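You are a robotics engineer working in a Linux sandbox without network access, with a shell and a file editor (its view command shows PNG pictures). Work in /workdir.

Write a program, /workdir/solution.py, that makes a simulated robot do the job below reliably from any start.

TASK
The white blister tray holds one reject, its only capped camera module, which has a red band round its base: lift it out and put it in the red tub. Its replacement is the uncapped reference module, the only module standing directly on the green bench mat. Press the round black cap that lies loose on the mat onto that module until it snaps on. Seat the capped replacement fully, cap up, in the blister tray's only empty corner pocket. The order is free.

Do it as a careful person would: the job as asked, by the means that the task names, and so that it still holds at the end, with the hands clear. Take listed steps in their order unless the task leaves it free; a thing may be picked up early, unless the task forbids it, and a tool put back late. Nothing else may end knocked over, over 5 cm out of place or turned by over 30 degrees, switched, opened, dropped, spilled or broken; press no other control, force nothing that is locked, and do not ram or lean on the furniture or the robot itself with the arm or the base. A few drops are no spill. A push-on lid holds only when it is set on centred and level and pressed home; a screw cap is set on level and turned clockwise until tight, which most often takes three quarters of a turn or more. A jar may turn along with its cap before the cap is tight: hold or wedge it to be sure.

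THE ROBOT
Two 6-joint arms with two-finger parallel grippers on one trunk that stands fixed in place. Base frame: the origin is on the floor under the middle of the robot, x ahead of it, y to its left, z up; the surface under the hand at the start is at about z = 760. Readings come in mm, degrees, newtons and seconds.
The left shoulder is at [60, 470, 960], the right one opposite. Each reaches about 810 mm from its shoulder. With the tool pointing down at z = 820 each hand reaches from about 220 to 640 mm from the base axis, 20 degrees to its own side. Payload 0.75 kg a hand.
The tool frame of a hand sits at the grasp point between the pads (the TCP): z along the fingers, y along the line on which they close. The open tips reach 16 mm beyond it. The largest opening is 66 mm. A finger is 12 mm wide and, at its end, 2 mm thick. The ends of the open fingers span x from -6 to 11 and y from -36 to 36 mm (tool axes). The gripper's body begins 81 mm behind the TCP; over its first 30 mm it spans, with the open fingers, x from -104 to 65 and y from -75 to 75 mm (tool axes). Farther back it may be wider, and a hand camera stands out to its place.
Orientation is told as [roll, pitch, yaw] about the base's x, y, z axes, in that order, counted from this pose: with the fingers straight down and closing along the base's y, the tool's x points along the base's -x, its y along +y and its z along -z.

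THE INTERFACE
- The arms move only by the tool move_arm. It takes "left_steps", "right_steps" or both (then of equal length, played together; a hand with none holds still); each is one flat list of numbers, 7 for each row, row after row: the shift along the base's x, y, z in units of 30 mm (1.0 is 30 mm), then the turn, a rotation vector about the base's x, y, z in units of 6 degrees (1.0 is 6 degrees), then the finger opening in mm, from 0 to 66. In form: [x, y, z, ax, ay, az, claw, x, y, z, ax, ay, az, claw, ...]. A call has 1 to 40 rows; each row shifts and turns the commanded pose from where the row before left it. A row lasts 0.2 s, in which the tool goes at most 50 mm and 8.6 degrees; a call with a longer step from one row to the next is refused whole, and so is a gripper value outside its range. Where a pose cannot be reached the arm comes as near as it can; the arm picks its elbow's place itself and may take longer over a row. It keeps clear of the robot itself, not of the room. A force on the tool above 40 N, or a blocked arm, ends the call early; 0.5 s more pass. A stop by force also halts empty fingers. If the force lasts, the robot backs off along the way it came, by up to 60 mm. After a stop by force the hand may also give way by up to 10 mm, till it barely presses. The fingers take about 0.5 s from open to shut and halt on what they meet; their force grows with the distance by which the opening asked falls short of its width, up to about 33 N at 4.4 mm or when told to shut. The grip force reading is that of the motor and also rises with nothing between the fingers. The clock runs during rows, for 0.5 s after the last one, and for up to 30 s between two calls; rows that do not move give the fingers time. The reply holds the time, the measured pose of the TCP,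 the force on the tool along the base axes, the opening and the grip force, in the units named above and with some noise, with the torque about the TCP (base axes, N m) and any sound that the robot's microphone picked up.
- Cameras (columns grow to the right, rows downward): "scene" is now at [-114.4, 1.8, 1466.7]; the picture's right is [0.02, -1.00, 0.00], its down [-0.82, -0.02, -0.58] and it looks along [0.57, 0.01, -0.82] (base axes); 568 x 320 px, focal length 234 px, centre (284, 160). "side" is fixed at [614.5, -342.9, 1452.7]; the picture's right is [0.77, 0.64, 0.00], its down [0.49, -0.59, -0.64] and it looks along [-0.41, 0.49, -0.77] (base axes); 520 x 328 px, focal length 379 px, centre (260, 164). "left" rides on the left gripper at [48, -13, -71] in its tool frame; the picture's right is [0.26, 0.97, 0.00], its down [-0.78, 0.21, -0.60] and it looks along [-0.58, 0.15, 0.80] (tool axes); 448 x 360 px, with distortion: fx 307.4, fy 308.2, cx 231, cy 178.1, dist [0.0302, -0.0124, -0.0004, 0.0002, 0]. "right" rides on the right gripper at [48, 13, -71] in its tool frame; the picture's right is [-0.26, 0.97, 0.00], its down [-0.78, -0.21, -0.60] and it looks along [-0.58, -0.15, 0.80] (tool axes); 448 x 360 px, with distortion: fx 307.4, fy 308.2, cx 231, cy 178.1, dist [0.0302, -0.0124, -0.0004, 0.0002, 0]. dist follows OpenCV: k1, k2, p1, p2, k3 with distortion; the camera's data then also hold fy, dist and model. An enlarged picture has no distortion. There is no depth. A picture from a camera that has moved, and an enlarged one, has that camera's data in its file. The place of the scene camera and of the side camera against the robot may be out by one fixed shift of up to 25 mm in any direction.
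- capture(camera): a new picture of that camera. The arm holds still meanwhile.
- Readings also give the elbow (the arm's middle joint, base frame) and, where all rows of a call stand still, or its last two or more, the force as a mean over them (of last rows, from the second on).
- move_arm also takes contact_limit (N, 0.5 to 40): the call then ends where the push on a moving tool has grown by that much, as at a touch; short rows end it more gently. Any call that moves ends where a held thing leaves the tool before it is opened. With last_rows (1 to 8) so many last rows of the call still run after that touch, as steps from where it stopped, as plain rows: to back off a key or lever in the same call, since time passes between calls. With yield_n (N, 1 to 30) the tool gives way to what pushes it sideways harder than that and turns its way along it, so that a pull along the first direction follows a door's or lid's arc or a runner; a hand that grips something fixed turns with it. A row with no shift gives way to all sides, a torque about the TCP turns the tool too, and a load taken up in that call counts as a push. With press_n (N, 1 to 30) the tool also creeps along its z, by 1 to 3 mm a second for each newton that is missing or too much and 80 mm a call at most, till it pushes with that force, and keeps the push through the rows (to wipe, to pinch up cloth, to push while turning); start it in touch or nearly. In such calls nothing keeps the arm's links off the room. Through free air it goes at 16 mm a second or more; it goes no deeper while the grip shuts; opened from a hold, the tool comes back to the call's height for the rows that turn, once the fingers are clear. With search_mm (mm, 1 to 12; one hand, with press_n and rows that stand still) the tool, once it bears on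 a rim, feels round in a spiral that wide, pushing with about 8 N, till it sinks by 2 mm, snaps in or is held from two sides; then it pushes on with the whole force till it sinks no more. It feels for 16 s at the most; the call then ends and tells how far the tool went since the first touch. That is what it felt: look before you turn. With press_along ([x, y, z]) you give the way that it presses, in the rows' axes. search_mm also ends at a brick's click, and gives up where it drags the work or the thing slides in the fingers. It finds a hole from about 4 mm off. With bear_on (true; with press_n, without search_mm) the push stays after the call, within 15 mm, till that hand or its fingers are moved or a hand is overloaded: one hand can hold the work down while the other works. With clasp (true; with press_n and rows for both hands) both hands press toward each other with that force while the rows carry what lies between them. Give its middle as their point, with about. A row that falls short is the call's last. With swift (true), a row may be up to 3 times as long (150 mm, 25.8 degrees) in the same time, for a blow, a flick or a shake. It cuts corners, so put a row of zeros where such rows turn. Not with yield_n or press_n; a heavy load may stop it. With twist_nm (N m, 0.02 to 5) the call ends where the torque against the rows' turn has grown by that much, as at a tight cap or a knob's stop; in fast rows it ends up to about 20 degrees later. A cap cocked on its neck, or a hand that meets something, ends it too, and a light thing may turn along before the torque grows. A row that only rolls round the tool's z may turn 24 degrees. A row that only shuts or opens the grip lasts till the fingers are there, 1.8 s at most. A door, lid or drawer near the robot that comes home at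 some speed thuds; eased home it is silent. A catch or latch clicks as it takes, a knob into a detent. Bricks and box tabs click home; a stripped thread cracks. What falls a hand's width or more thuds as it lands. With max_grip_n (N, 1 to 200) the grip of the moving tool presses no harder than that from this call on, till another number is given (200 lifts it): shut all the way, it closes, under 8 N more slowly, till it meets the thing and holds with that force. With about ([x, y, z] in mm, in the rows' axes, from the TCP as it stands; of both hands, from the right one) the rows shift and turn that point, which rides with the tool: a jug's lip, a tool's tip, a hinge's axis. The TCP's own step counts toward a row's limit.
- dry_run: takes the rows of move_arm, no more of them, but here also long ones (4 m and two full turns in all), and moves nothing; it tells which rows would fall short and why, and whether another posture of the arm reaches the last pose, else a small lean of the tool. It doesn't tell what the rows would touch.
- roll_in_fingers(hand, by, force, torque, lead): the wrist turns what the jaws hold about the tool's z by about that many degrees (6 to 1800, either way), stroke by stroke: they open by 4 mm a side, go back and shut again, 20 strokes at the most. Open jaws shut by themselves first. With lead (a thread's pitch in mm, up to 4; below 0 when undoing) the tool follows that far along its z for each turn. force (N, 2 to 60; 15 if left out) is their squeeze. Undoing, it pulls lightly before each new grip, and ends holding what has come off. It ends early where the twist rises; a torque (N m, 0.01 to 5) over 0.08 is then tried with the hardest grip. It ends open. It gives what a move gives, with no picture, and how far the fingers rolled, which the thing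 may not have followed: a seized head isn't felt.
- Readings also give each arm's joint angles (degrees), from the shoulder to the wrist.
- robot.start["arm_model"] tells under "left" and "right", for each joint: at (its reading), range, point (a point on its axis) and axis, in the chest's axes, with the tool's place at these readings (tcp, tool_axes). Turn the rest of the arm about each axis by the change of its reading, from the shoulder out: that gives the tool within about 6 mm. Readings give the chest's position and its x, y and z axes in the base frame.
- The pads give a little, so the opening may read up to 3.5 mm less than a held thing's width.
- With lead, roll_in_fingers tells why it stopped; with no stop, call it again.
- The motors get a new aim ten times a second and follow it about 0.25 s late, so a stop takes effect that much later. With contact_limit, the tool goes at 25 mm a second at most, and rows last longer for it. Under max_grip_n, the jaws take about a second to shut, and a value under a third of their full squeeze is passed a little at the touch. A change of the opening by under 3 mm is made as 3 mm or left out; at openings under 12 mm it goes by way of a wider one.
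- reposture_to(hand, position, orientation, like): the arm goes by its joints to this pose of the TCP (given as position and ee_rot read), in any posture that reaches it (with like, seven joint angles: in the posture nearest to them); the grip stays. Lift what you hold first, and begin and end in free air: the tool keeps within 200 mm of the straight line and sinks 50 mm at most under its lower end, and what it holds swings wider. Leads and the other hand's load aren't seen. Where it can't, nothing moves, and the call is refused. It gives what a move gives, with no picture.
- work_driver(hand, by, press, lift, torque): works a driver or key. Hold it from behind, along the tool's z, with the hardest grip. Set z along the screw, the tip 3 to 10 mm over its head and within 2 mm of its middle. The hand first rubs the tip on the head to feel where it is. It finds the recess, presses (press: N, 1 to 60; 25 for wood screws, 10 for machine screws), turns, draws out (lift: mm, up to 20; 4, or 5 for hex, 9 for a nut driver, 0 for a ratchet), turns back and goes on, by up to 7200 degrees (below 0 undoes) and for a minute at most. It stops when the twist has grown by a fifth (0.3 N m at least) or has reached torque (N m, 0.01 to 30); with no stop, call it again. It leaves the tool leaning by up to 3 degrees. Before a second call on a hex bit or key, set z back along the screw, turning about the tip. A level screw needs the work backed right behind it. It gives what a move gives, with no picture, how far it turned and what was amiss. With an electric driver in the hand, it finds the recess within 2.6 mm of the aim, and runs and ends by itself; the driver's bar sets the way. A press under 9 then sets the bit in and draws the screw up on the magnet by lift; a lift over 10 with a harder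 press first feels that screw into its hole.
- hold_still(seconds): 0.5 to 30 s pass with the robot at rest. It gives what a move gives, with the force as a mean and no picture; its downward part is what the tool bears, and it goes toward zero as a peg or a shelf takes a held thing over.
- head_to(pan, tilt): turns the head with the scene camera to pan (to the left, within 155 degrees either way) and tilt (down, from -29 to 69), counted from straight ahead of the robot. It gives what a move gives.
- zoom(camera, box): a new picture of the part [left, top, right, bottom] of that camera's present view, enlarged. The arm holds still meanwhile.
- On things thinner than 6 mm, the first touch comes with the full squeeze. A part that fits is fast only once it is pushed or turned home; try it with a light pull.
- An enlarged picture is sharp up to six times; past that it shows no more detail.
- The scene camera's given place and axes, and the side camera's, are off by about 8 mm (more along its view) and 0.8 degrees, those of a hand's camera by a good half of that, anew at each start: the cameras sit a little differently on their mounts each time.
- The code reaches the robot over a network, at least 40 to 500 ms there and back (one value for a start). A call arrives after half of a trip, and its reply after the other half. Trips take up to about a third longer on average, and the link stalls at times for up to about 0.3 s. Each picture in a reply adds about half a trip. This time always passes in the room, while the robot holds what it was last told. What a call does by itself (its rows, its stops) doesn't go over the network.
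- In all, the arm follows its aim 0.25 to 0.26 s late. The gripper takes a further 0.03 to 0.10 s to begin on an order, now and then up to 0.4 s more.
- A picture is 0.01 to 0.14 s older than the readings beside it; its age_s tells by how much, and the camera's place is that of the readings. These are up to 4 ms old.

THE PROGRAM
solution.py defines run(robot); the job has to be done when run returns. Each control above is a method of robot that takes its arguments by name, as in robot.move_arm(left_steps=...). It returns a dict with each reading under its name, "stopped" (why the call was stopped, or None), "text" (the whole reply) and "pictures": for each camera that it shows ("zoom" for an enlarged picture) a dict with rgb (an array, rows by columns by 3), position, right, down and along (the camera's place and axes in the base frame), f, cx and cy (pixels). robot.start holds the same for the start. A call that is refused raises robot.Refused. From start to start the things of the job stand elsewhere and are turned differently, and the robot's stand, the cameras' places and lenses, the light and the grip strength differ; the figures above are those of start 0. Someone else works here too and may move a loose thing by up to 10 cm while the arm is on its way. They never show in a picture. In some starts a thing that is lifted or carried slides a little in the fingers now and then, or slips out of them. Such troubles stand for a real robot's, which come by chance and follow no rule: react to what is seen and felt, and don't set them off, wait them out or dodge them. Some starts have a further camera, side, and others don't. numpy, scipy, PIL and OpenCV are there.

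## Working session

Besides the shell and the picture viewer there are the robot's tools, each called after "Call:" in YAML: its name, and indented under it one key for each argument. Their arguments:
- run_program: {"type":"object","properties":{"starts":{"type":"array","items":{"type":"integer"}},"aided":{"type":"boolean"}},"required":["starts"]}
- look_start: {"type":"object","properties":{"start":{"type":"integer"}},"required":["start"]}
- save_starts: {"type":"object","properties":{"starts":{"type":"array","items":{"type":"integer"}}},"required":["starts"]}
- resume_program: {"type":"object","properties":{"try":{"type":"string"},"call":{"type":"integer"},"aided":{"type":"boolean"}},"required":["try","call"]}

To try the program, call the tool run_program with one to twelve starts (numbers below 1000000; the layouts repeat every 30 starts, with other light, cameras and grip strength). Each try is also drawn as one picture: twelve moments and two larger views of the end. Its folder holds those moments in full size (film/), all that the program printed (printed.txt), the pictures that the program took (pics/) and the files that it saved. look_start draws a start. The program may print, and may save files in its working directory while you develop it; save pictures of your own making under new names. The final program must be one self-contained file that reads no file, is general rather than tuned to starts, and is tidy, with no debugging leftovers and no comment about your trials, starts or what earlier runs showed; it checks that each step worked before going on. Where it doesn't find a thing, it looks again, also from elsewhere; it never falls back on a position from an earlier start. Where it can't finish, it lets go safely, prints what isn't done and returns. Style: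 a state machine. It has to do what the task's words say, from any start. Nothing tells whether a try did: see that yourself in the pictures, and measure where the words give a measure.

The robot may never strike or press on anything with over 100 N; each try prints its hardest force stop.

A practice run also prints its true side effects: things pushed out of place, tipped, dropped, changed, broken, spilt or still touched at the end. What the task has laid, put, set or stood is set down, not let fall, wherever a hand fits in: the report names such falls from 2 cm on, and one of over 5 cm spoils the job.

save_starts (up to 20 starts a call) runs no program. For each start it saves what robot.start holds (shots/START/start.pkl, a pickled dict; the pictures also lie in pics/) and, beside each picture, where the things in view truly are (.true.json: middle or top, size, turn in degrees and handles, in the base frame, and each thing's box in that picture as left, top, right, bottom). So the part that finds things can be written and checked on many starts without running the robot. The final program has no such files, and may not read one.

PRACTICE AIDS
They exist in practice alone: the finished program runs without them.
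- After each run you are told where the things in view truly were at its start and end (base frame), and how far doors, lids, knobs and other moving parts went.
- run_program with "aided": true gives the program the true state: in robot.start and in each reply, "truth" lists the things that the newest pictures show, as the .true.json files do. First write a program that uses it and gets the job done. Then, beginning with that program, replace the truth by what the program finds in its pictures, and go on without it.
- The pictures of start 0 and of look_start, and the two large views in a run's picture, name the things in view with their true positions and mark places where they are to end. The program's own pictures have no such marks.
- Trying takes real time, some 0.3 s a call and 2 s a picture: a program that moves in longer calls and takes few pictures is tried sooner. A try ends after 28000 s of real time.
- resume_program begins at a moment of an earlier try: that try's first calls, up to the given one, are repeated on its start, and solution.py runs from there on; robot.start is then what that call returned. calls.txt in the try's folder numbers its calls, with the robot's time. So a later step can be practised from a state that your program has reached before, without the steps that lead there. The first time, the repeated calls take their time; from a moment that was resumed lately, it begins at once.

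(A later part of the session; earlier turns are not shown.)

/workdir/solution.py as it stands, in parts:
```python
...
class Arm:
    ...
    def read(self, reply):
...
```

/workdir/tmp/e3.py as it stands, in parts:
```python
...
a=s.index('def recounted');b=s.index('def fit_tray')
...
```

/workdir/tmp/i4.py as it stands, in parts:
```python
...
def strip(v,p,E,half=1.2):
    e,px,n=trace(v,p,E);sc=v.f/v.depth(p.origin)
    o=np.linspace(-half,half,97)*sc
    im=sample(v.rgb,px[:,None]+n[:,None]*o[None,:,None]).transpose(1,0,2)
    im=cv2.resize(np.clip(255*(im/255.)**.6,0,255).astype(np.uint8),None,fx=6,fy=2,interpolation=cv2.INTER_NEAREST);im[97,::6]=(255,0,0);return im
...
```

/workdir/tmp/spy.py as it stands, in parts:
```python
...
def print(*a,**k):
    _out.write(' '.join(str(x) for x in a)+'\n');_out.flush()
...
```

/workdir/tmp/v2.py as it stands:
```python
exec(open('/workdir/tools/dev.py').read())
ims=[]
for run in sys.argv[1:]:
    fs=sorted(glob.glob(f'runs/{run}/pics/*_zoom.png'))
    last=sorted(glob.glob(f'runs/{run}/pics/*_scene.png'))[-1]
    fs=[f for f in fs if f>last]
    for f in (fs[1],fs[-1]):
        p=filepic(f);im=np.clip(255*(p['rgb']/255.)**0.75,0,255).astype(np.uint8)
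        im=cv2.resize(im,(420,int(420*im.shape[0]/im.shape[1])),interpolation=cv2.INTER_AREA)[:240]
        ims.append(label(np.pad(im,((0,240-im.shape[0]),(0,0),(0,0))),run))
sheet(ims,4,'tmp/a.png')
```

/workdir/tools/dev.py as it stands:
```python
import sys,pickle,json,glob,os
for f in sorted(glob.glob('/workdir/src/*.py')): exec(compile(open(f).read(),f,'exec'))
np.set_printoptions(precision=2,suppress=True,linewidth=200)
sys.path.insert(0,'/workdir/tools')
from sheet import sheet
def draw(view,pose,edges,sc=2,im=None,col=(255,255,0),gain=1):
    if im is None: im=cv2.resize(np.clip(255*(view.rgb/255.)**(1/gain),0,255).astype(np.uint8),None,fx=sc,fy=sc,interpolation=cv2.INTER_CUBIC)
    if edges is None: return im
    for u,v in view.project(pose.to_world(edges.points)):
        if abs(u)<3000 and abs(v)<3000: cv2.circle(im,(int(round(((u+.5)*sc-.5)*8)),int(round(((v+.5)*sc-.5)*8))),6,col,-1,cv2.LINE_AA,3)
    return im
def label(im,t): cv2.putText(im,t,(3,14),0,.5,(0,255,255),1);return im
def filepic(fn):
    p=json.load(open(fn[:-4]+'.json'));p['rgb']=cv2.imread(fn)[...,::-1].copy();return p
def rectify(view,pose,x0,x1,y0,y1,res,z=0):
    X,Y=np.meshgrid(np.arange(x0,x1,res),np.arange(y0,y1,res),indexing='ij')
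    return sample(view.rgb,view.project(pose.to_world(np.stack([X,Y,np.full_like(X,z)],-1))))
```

Call:
run_program:
  starts: [320,321,322,323,324,325,326,327,328,329]
  aided: false

```text
start 320: the program ran to its end; ended at 185 s after 152 calls; force stops 0; side effects: none; picture: runs/055_start320/film.png
truly, at the start (base frame, mm): red-banded reject module middle [382.0, -203.0, 771.0], turned -90.0 degrees; reject tub middle [304.0, 69.0, 777.0], turned 66.0 degrees; reference module middle [487.0, 63.0, 770.0], turned 120.0 degrees; fourth end pocket top [382.0, -136.0, 761.0], turned 90.0 degrees; round cap middle [420.0, 80.0, 766.0], turned -90.0 degrees; round cap middle [382.0, -203.0, 778.0], turned -90.0 degrees; camera module middle [382.0, -270.0, 771.0], turned 90.0 degrees; camera module middle [449.0, -136.0, 771.0], turned 91.0 degrees; camera module middle [450.0, -170.0, 771.0], turned 90.0 degrees; camera module middle [450.0, -204.0, 771.0], turned 88.0 degrees; camera module middle [416.0, -271.0, 771.0], turned 88.0 degrees; camera module middle [381.0, -305.0, 771.0], turned 89.0 degrees; camera module middle [449.0, -237.0, 771.0], turned 98.0 degrees; camera module middle [483.0, -136.0, 771.0], turned 89.0 degrees; camera module middle [416.0, -304.0, 771.0], turned 85.0 degrees; camera module middle [450.0, -271.0, 771.0], turned 93.0 degrees
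truly, at the end (base frame, mm): reject tub middle [304.0, 69.0, 777.0], turned 66.0 degrees; reference module middle [384.0, -138.0, 771.0], turned 98.0 degrees; fourth end pocket top [383.0, -137.0, 761.0], turned 90.0 degrees; camera module middle [382.0, -305.0, 771.0], turned 89.0 degrees; camera module middle [382.0, -271.0, 771.0], turned 90.0 degrees; camera module middle [417.0, -305.0, 771.0], turned 85.0 degrees; camera module middle [417.0, -271.0, 771.0], turned 88.0 degrees; camera module middle [450.0, -305.0, 771.0], turned 97.0 degrees; camera module middle [450.0, -271.0, 771.0], turned 93.0 degrees; camera module middle [450.0, -238.0, 771.0], turned 98.0 degrees; camera module middle [484.0, -305.0, 771.0], turned 86.0 degrees; camera module middle [484.0, -272.0, 771.0], turned 90.0 degrees; camera module middle [450.0, -204.0, 771.0], turned 88.0 degrees; round cap middle [384.0, -138.0, 778.0], turned -110.0 degrees; camera module middle [483.0, -238.0, 771.0], turned 98.0 degrees; camera module middle [518.0, -305.0, 771.0], turned 91.0 degrees
The job is done.

start 321: the program ran to its end; ended at 209 s after 175 calls; force stops 0; side effects: none; picture: runs/055_start321/film.png
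truly, at the start (base frame, mm): red-banded reject module middle [382.0, -153.0, 771.0], turned -90.0 degrees; reject tub middle [339.0, 30.0, 777.0], turned 177.0 degrees; reference module middle [442.0, 65.0, 770.0], turned 75.0 degrees; fourth end pocket top [382.0, -86.0, 761.0], turned 90.0 degrees; round cap middle [420.0, 130.0, 766.0], turned -90.0 degrees; round cap middle [382.0, -153.0, 778.0], turned -90.0 degrees; camera module middle [382.0, -220.0, 771.0], turned 90.0 degrees; camera module middle [381.0, -254.0, 771.0], turned 89.0 degrees; camera module middle [449.0, -86.0, 771.0], turned 91.0 degrees; camera module middle [416.0, -221.0, 771.0], turned 88.0 degrees; camera module middle [416.0, -254.0, 771.0], turned 85.0 degrees; camera module middle [483.0, -86.0, 771.0], turned 89.0 degrees; camera module middle [449.0, -187.0, 771.0], turned 98.0 degrees; camera module middle [450.0, -221.0, 771.0], turned 93.0 degrees; camera module middle [450.0, -154.0, 771.0], turned 88.0 degrees; camera module middle [450.0, -255.0, 771.0], turned 97.0 degrees
truly, at the end (base frame, mm): red-banded reject module middle [341.0, 30.0, 774.0], turned -74.0 degrees; reject tub middle [339.0, 30.0, 777.0], turned 177.0 degrees; reference module middle [383.0, -86.0, 771.0], turned 57.0 degrees; fourth end pocket top [383.0, -87.0, 761.0], turned 90.0 degrees; camera module middle [382.0, -256.0, 771.0], turned 89.0 degrees; camera module middle [383.0, -221.0, 771.0], turned 90.0 degrees; camera module middle [417.0, -255.0, 771.0], turned 86.0 degrees; camera module middle [417.0, -222.0, 771.0], turned 88.0 degrees; camera module middle [451.0, -256.0, 771.0], turned 97.0 degrees; camera module middle [451.0, -222.0, 771.0], turned 93.0 degrees; camera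 module middle [484.0, -255.0, 771.0], turned 86.0 degrees; camera module middle [450.0, -188.0, 771.0], turned 98.0 degrees; camera module middle [485.0, -222.0, 771.0], turned 90.0 degrees; camera module middle [518.0, -255.0, 771.0], turned 91.0 degrees; camera module middle [450.0, -155.0, 771.0], turned 88.0 degrees; camera module middle [484.0, -188.0, 771.0], turned 98.0 degrees
The job is done.

start 322: the program ran to its end; ended at 238 s after 156 calls; force stops 0; side effects: none; picture: runs/055_start322/film.png
truly, at the start (base frame, mm): red-banded reject module middle [382.0, -203.0, 771.0], turned -90.0 degrees; reject tub middle [308.0, 62.0, 777.0], turned 161.0 degrees; reference module middle [453.0, 34.0, 770.0], turned 180.0 degrees; fourth end pocket top [382.0, -136.0, 761.0], turned 90.0 degrees; camera module middle [450.0, -305.0, 771.0], turned 97.0 degrees; camera module middle [416.0, -304.0, 771.0], turned 85.0 degrees; camera module middle [450.0, -271.0, 771.0], turned 93.0 degrees; camera module middle [416.0, -271.0, 771.0], turned 88.0 degrees; camera module middle [483.0, -304.0, 771.0], turned 86.0 degrees; round cap middle [420.0, 80.0, 766.0], turned -90.0 degrees; camera module middle [484.0, -271.0, 771.0], turned 90.0 degrees; camera module middle [381.0, -304.0, 771.0], turned 89.0 degrees; camera module middle [382.0, -270.0, 771.0], turned 90.0 degrees; camera module middle [449.0, -237.0, 771.0], turned 98.0 degrees; camera module middle [483.0, -237.0, 771.0], turned 98.0 degrees; round cap middle [382.0, -203.0, 778.0], turned -90.0 degrees
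truly, at the end (base frame, mm): red-banded reject module middle [311.0, 64.0, 774.0], turned -73.0 degrees; reject tub middle [308.0, 62.0, 777.0], turned 161.0 degrees; reference module middle [386.0, -132.0, 771.0], turned -167.0 degrees; fourth end pocket top [384.0, -133.0, 761.0], turned 89.0 degrees; camera module middle [382.0, -302.0, 771.0], turned 88.0 degrees; camera module middle [383.0, -268.0, 771.0], turned 89.0 degrees; camera module middle [417.0, -302.0, 771.0], turned 85.0 degrees; camera module middle [417.0, -268.0, 771.0], turned 87.0 degrees; camera module middle [450.0, -303.0, 771.0], turned 96.0 degrees; camera module middle [451.0, -269.0, 771.0], turned 93.0 degrees; camera module middle [451.0, -235.0, 771.0], turned 98.0 degrees; camera module middle [484.0, -303.0, 771.0], turned 85.0 degrees; camera module middle [485.0, -269.0, 771.0], turned 89.0 degrees; camera module middle [451.0, -202.0, 771.0], turned 88.0 degrees; round cap middle [386.0, -132.0, 778.0], turned -77.0 degrees; camera module middle [484.0, -235.0, 771.0], turned 97.0 degrees
The job is done.

start 323: the program ran to its end; ended at 221 s after 197 calls; force stops 0; side effects: none; picture: runs/055_start323/film.png
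truly, at the start (base frame, mm): red-banded reject module middle [432.0, -153.0, 771.0], turned -90.0 degrees; reject tub middle [372.0, 29.0, 777.0], turned -136.0 degrees; reference module middle [472.0, 80.0, 770.0], turned -91.0 degrees; fourth end pocket top [432.0, -86.0, 761.0], turned 90.0 degrees; round cap middle [470.0, 130.0, 766.0], turned -90.0 degrees; round cap middle [432.0, -153.0, 778.0], turned -90.0 degrees; camera module middle [499.0, -86.0, 771.0], turned 91.0 degrees; camera module middle [432.0, -220.0, 771.0], turned 90.0 degrees; camera module middle [431.0, -254.0, 771.0], turned 89.0 degrees; camera module middle [466.0, -221.0, 771.0], turned 88.0 degrees; camera module middle [533.0, -86.0, 771.0], turned 89.0 degrees; camera module middle [500.0, -120.0, 771.0], turned 90.0 degrees; camera module middle [466.0, -254.0, 771.0], turned 85.0 degrees; camera module middle [500.0, -154.0, 771.0], turned 88.0 degrees; camera module middle [499.0, -187.0, 771.0], turned 98.0 degrees; camera module middle [500.0, -221.0, 771.0], turned 93.0 degrees
truly, at the end (base frame, mm): red-banded reject module middle [372.0, 27.0, 774.0], turned -77.0 degrees; reject tub middle [372.0, 29.0, 777.0], turned -136.0 degrees; reference module middle [435.0, -83.0, 771.0], turned -102.0 degrees; fourth end pocket top [434.0, -85.0, 761.0], turned 90.0 degrees; camera module middle [432.0, -253.0, 771.0], turned 88.0 degrees; camera module middle [432.0, -219.0, 771.0], turned 90.0 degrees; camera module middle [467.0, -253.0, 771.0], turned 85.0 degrees; camera module middle [467.0, -220.0, 771.0], turned 88.0 degrees; camera module middle [500.0, -254.0, 771.0], turned 96.0 degrees; camera module middle [501.0, -220.0, 771.0], turned 93.0 degrees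; camera module middle [534.0, -253.0, 771.0], turned 86.0 degrees; camera module middle [500.0, -186.0, 771.0], turned 98.0 degrees; camera module middle [534.0, -220.0, 771.0], turned 89.0 degrees; camera module middle [501.0, -153.0, 771.0], turned 88.0 degrees; round cap middle [435.0, -83.0, 778.0], turned -101.0 degrees; camera module middle [568.0, -254.0, 771.0], turned 91.0 degrees
The job is done.

start 324: the program ran to its end; ended at 305 s after 248 calls; force stops 0; side effects: none; picture: runs/055_start324/film.png
truly, at the start (base frame, mm): red-banded reject module middle [432.0, -153.0, 771.0], turned -90.0 degrees; reject tub middle [375.0, 131.0, 777.0], turned -125.0 degrees; reference module middle [489.0, 64.0, 770.0], turned -122.0 degrees; fourth end pocket top [432.0, -86.0, 761.0], turned 90.0 degrees; round cap middle [432.0, -153.0, 778.0], turned -90.0 degrees; camera module middle [432.0, -220.0, 771.0], turned 90.0 degrees; round cap middle [470.0, 130.0, 766.0], turned -90.0 degrees; camera module middle [431.0, -255.0, 771.0], turned 89.0 degrees; camera module middle [466.0, -221.0, 771.0], turned 88.0 degrees; camera module middle [466.0, -254.0, 771.0], turned 85.0 degrees; camera module middle [500.0, -154.0, 771.0], turned 88.0 degrees; camera module middle [499.0, -187.0, 771.0], turned 98.0 degrees; camera module middle [500.0, -120.0, 771.0], turned 90.0 degrees; camera module middle [500.0, -221.0, 771.0], turned 93.0 degrees; camera module middle [499.0, -86.0, 771.0], turned 91.0 degrees; camera module middle [500.0, -255.0, 771.0], turned 97.0 degrees
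truly, at the end (base frame, mm): red-banded reject module middle [373.0, 129.0, 774.0], turned -66.0 degrees; reject tub middle [375.0, 131.0, 777.0], turned -125.0 degrees; reference module middle [435.0, -83.0, 771.0], turned -147.0 degrees; fourth end pocket top [434.0, -84.0, 761.0], turned 90.0 degrees; camera module middle [432.0, -253.0, 771.0], turned 88.0 degrees; camera module middle [432.0, -219.0, 771.0], turned 90.0 degrees; camera module middle [466.0, -253.0, 771.0], turned 85.0 degrees; round cap middle [373.0, 129.0, 781.0], turned -66.0 degrees; camera module middle [467.0, -219.0, 771.0], turned 87.0 degrees; camera module middle [500.0, -253.0, 771.0], turned 96.0 degrees; camera module middle [500.0, -219.0, 771.0], turned 93.0 degrees; camera module middle [534.0, -253.0, 771.0], turned 85.0 degrees; camera module middle [500.0, -186.0, 771.0], turned 98.0 degrees; camera module middle [534.0, -220.0, 771.0], turned 89.0 degrees; camera module middle [501.0, -152.0, 771.0], turned 88.0 degrees; camera module middle [567.0, -254.0, 771.0], turned 90.0 degrees
The job is done.

start 325: the program ran to its end; ended at 409 s after 279 calls; force stops 0; side effects: none; picture: runs/055_start325/film.png
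truly, at the start (base frame, mm): red-banded reject module middle [432.0, -153.0, 771.0], turned -90.0 degrees; reject tub middle [355.0, 129.0, 777.0], turned 97.0 degrees; reference module middle [502.0, 85.0, 770.0], turned 115.0 degrees; fourth end pocket top [432.0, -86.0, 761.0], turned 90.0 degrees; round cap middle [432.0, -153.0, 778.0], turned -90.0 degrees; round cap middle [470.0, 130.0, 766.0], turned -90.0 degrees; camera module middle [432.0, -220.0, 771.0], turned 90.0 degrees; camera module middle [500.0, -120.0, 771.0], turned 90.0 degrees; camera module middle [499.0, -86.0, 771.0], turned 91.0 degrees; camera module middle [500.0, -154.0, 771.0], turned 88.0 degrees; camera module middle [466.0, -221.0, 771.0], turned 88.0 degrees; camera module middle [431.0, -255.0, 771.0], turned 89.0 degrees; camera module middle [499.0, -187.0, 771.0], turned 98.0 degrees; camera module middle [466.0, -254.0, 771.0], turned 85.0 degrees; camera module middle [500.0, -221.0, 771.0], turned 93.0 degrees; camera module middle [534.0, -119.0, 771.0], turned 90.0 degrees
truly, at the end (base frame, mm): red-banded reject module middle [352.0, 174.0, 774.0], turned -83.0 degrees; reject tub middle [358.0, 182.0, 777.0], turned 95.0 degrees; reference module middle [432.0, -89.0, 771.0], turned 146.0 degrees; fourth end pocket top [431.0, -87.0, 761.0], turned 90.0 degrees; round cap middle [352.0, 174.0, 781.0], turned -92.0 degrees; camera module middle [432.0, -256.0, 771.0], turned 89.0 degrees; camera module middle [432.0, -222.0, 771.0], turned 90.0 degrees; camera module middle [466.0, -256.0, 771.0], turned 86.0 degrees; camera module middle [466.0, -222.0, 771.0], turned 88.0 degrees; camera module middle [500.0, -256.0, 771.0], turned 97.0 degrees; camera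 module middle [500.0, -222.0, 771.0], turned 93.0 degrees; camera module middle [533.0, -255.0, 771.0], turned 86.0 degrees; camera module middle [499.0, -188.0, 771.0], turned 99.0 degrees; camera module middle [533.0, -222.0, 771.0], turned 90.0 degrees; round cap middle [432.0, -89.0, 778.0], turned -50.0 degrees; camera module middle [499.0, -155.0, 771.0], turned 89.0 degrees
PICK_UP: the left arm was stopped: stopped in row 7 (left hand): the held thing left the tool; the commanded pose is now the measured one
PICK_UP: the left arm was stopped: stopped in row 7 (left hand): the held thing left the tool; the commanded pose is now the measured one
The job is done.

start 326: the program ran to its end; ended at 177 s after 148 calls; force stops 0; side effects: none; picture: runs/055_start326/film.png
truly, at the start (base frame, mm): red-banded reject module middle [382.0, -153.0, 771.0], turned -90.0 degrees; reject tub middle [299.0, 27.0, 777.0], turned -153.0 degrees; reference module middle [469.0, 104.0, 770.0], turned -36.0 degrees; fourth end pocket top [382.0, -86.0, 761.0], turned 90.0 degrees; round cap middle [382.0, -153.0, 778.0], turned -90.0 degrees; camera module middle [382.0, -220.0, 771.0], turned 90.0 degrees; camera module middle [381.0, -255.0, 771.0], turned 89.0 degrees; camera module middle [416.0, -221.0, 771.0], turned 88.0 degrees; camera module middle [450.0, -154.0, 771.0], turned 88.0 degrees; camera module middle [449.0, -187.0, 771.0], turned 98.0 degrees; camera module middle [450.0, -120.0, 771.0], turned 90.0 degrees; camera module middle [416.0, -254.0, 771.0], turned 85.0 degrees; camera module middle [450.0, -221.0, 771.0], turned 93.0 degrees; camera module middle [449.0, -86.0, 771.0], turned 91.0 degrees; camera module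 middle [450.0, -255.0, 771.0], turned 97.0 degrees; camera module middle [483.0, -154.0, 771.0], turned 95.0 degrees
truly, at the end (base frame, mm): red-banded reject module middle [295.0, 24.0, 774.0], turned -89.0 degrees; reject tub middle [299.0, 27.0, 777.0], turned -153.0 degrees; reference module middle [382.0, -85.0, 771.0], turned -54.0 degrees; fourth end pocket top [382.0, -86.0, 761.0], turned 90.0 degrees; camera module middle [381.0, -254.0, 771.0], turned 89.0 degrees; camera module middle [382.0, -220.0, 771.0], turned 90.0 degrees; camera module middle [416.0, -254.0, 771.0], turned 85.0 degrees; camera module middle [416.0, -221.0, 771.0], turned 88.0 degrees; camera module middle [450.0, -255.0, 771.0], turned 97.0 degrees; camera module middle [450.0, -221.0, 771.0], turned 93.0 degrees; camera module middle [483.0, -254.0, 771.0], turned 86.0 degrees; camera module middle [449.0, -187.0, 771.0], turned 98.0 degrees; camera module middle [484.0, -221.0, 771.0], turned 90.0 degrees; camera module middle [517.0, -254.0, 771.0], turned 91.0 degrees; camera module middle [450.0, -154.0, 771.0], turned 88.0 degrees; camera module middle [483.0, -187.0, 771.0], turned 98.0 degrees
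The job is done.

start 327: the program ran to its end; ended at 179 s after 150 calls; force stops 0; side effects: none; picture: runs/055_start327/film.png
truly, at the start (base frame, mm): red-banded reject module middle [382.0, -203.0, 771.0], turned -90.0 degrees; reject tub middle [305.0, 75.0, 777.0], turned 150.0 degrees; reference module middle [430.0, -40.0, 770.0], turned 149.0 degrees; fourth end pocket top [382.0, -136.0, 761.0], turned 90.0 degrees; round cap middle [420.0, 80.0, 766.0], turned -90.0 degrees; round cap middle [382.0, -203.0, 778.0], turned -90.0 degrees; camera module middle [382.0, -270.0, 771.0], turned 90.0 degrees; camera module middle [449.0, -136.0, 771.0], turned 91.0 degrees; camera module middle [381.0, -305.0, 771.0], turned 89.0 degrees; camera module middle [416.0, -271.0, 771.0], turned 88.0 degrees; camera module middle [416.0, -304.0, 771.0], turned 85.0 degrees; camera module middle [449.0, -237.0, 771.0], turned 98.0 degrees; camera module middle [450.0, -271.0, 771.0], turned 93.0 degrees; camera module middle [450.0, -204.0, 771.0], turned 88.0 degrees; camera module middle [483.0, -136.0, 771.0], turned 89.0 degrees; camera module middle [450.0, -305.0, 771.0], turned 97.0 degrees
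truly, at the end (base frame, mm): red-banded reject module middle [308.0, 74.0, 774.0], turned -62.0 degrees; reject tub middle [305.0, 75.0, 777.0], turned 150.0 degrees; reference module middle [384.0, -134.0, 771.0], turned 144.0 degrees; fourth end pocket top [383.0, -135.0, 761.0], turned 90.0 degrees; camera module middle [382.0, -303.0, 771.0], turned 89.0 degrees; camera module middle [382.0, -269.0, 771.0], turned 90.0 degrees; camera module middle [416.0, -304.0, 771.0], turned 85.0 degrees; camera module middle [417.0, -270.0, 771.0], turned 88.0 degrees; camera module middle [450.0, -304.0, 771.0], turned 96.0 degrees; camera module middle [450.0, -270.0, 771.0], turned 93.0 degrees; camera module middle [450.0, -236.0, 771.0], turned 98.0 degrees; camera module middle [484.0, -304.0, 771.0], turned 86.0 degrees; camera module middle [484.0, -270.0, 771.0], turned 89.0 degrees; camera module middle [451.0, -203.0, 771.0], turned 88.0 degrees; round cap middle [384.0, -134.0, 778.0], turned -116.0 degrees; camera module middle [484.0, -236.0, 771.0], turned 97.0 degrees
The job is done.

start 328: the program ran to its end; ended at 177 s after 166 calls; force stops 0; side effects: none; picture: runs/055_start328/film.png
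truly, at the start (base frame, mm): red-banded reject module middle [432.0, -153.0, 771.0], turned -90.0 degrees; reject tub middle [329.0, 21.0, 777.0], turned 129.0 degrees; reference module middle [464.0, 16.0, 770.0], turned -59.0 degrees; fourth end pocket top [432.0, -86.0, 761.0], turned 90.0 degrees; round cap middle [470.0, 130.0, 766.0], turned -90.0 degrees; round cap middle [432.0, -153.0, 778.0], turned -90.0 degrees; camera module middle [432.0, -220.0, 771.0], turned 90.0 degrees; camera module middle [431.0, -255.0, 771.0], turned 89.0 degrees; camera module middle [466.0, -221.0, 771.0], turned 88.0 degrees; camera module middle [499.0, -86.0, 771.0], turned 91.0 degrees; camera module middle [466.0, -254.0, 771.0], turned 85.0 degrees; camera module middle [499.0, -187.0, 771.0], turned 98.0 degrees; camera module middle [500.0, -154.0, 771.0], turned 88.0 degrees; camera module middle [500.0, -221.0, 771.0], turned 93.0 degrees; camera module middle [500.0, -120.0, 771.0], turned 90.0 degrees; camera module middle [533.0, -86.0, 771.0], turned 89.0 degrees
truly, at the end (base frame, mm): red-banded reject module middle [342.0, 27.0, 774.0], turned -75.0 degrees; reject tub middle [329.0, 21.0, 777.0], turned 129.0 degrees; reference module middle [434.0, -83.0, 771.0], turned -59.0 degrees; fourth end pocket top [433.0, -84.0, 761.0], turned 90.0 degrees; camera module middle [432.0, -253.0, 771.0], turned 88.0 degrees; camera module middle [432.0, -219.0, 771.0], turned 90.0 degrees; camera module middle [466.0, -253.0, 771.0], turned 85.0 degrees; camera module middle [466.0, -219.0, 771.0], turned 87.0 degrees; camera module middle [500.0, -254.0, 771.0], turned 96.0 degrees; camera module middle [500.0, -220.0, 771.0], turned 93.0 degrees; camera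 module middle [534.0, -253.0, 771.0], turned 85.0 degrees; camera module middle [500.0, -186.0, 771.0], turned 98.0 degrees; camera module middle [534.0, -220.0, 771.0], turned 89.0 degrees; camera module middle [500.0, -152.0, 771.0], turned 88.0 degrees; round cap middle [434.0, -83.0, 778.0], turned -89.0 degrees; camera module middle [567.0, -254.0, 771.0], turned 91.0 degrees
The job is done.

start 329: the program ran to its end; ended at 292 s after 215 calls; force stops 0; side effects: none; picture: runs/055_start329/film.png
truly, at the start (base frame, mm): red-banded reject module middle [432.0, -153.0, 771.0], turned -90.0 degrees; reject tub middle [352.0, 91.0, 777.0], turned -111.0 degrees; reference module middle [520.0, 24.0, 770.0], turned -19.0 degrees; fourth end pocket top [432.0, -86.0, 761.0], turned 90.0 degrees; round cap middle [432.0, -153.0, 778.0], turned -90.0 degrees; camera module middle [432.0, -220.0, 771.0], turned 90.0 degrees; round cap middle [470.0, 130.0, 766.0], turned -90.0 degrees; camera module middle [431.0, -254.0, 771.0], turned 89.0 degrees; camera module middle [499.0, -86.0, 771.0], turned 91.0 degrees; camera module middle [500.0, -120.0, 771.0], turned 90.0 degrees; camera module middle [466.0, -221.0, 771.0], turned 88.0 degrees; camera module middle [500.0, -154.0, 771.0], turned 88.0 degrees; camera module middle [499.0, -187.0, 771.0], turned 98.0 degrees; camera module middle [466.0, -254.0, 771.0], turned 85.0 degrees; camera module middle [500.0, -221.0, 771.0], turned 93.0 degrees; camera module middle [533.0, -86.0, 771.0], turned 89.0 degrees
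truly, at the end (base frame, mm): red-banded reject module middle [352.0, 95.0, 774.0], turned -72.0 degrees; reject tub middle [352.0, 91.0, 777.0], turned -111.0 degrees; reference module middle [434.0, -83.0, 771.0], turned -44.0 degrees; fourth end pocket top [433.0, -84.0, 761.0], turned 90.0 degrees; camera module middle [431.0, -252.0, 771.0], turned 88.0 degrees; camera module middle [432.0, -218.0, 771.0], turned 90.0 degrees; camera module middle [466.0, -252.0, 771.0], turned 85.0 degrees; camera module middle [466.0, -219.0, 771.0], turned 87.0 degrees; camera module middle [500.0, -253.0, 771.0], turned 96.0 degrees; round cap middle [352.0, 95.0, 781.0], turned -72.0 degrees; camera module middle [500.0, -219.0, 771.0], turned 93.0 degrees; camera module middle [533.0, -253.0, 771.0], turned 85.0 degrees; camera module middle [500.0, -185.0, 771.0], turned 98.0 degrees; camera module middle [534.0, -219.0, 771.0], turned 89.0 degrees; camera module middle [500.0, -152.0, 771.0], turned 88.0 degrees; camera module middle [567.0, -253.0, 771.0], turned 90.0 degrees
SEAT: the tray is no longer where it was
The job is done.
```

```bash
cd /workdir && python3 tmp/v2.py $(cd runs; ls -d 054_*) && cp tmp/a.png tmp/end054.png && python3 tmp/v2.py $(cd runs; ls -d 055_*) && cp tmp/a.png tmp/end055.png; cmp solution.py tmp/final_053.py && echo same; grep -h -i "force\|hardest" runs/05[345]_*/printed.txt | head
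```

```text
same
```

View /workdir/tmp/end054.png

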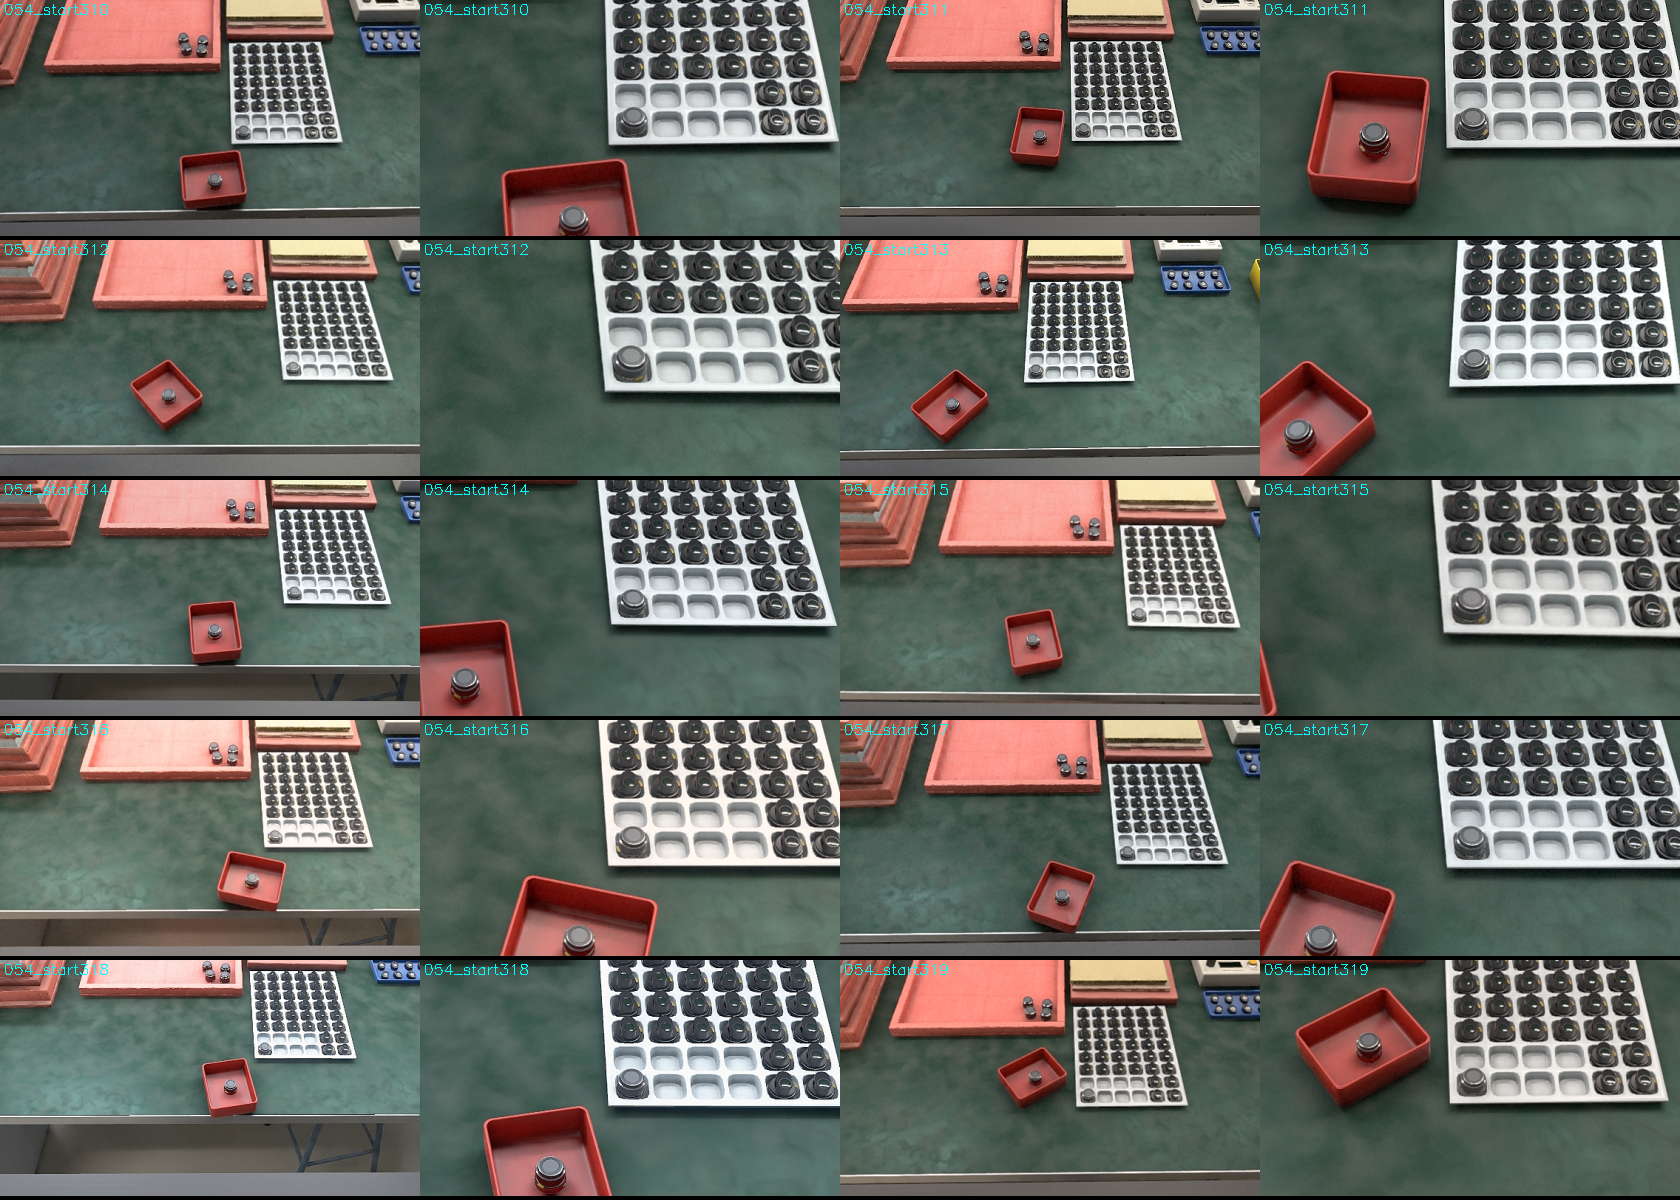

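View /workdir/tmp/end055.png

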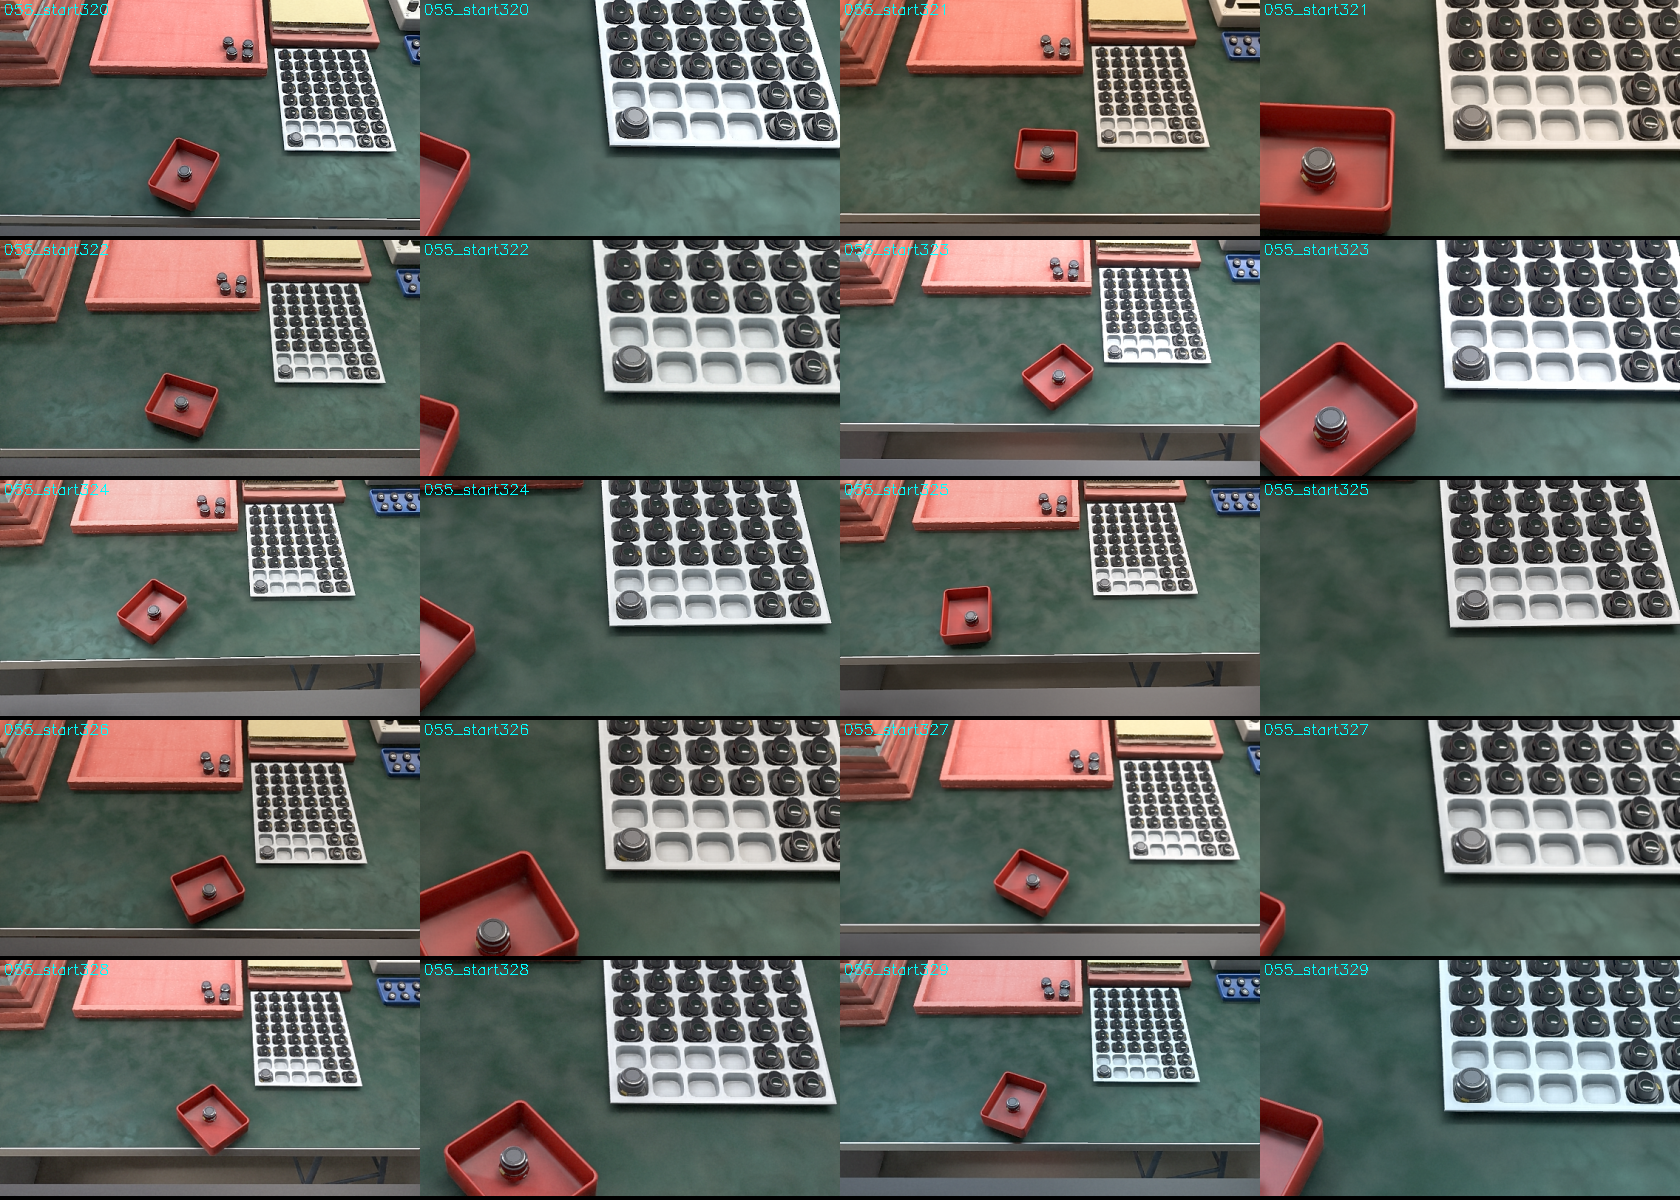

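```bash
cd /workdir && python3 - <<'E'
import ast,re,collections
s=open('solution.py').read();t=ast.parse(s)
words=collections.Counter(re.findall(r'\w+',s))
names={n.name for n in ast.walk(t) if isinstance(n,(ast.FunctionDef,ast.ClassDef))}
names|={x.id for n in t.body if isinstance(n,ast.Assign) for g in n.targets for x in ast.walk(g) if isinstance(x,ast.Name)}
names|={a.asname or a.name for n in t.body if isinstance(n,(ast.Import,ast.ImportFrom)) for a in n.names}
print('unused:',[n for n in names if words[n]<2])
print('suspect:',[l.strip() for l in s.splitlines() if re.search(r'\b(trial|debug|dbg|TODO|aided|truth|earlier run|start \d+)\b',l)])
E
for d in runs/05[345]_*; do cmp -s $d/solution.py solution.py || echo differs $d; done; grep -c "left the tool" runs/05[345]_*/printed.txt | grep -v ":0"
```

```text
unused: ['__getitem__']
suspect: []
runs/053_start304/printed.txt:3
runs/054_start312/printed.txt:1
runs/054_start317/printed.txt:1
runs/055_start325/printed.txt:2
```

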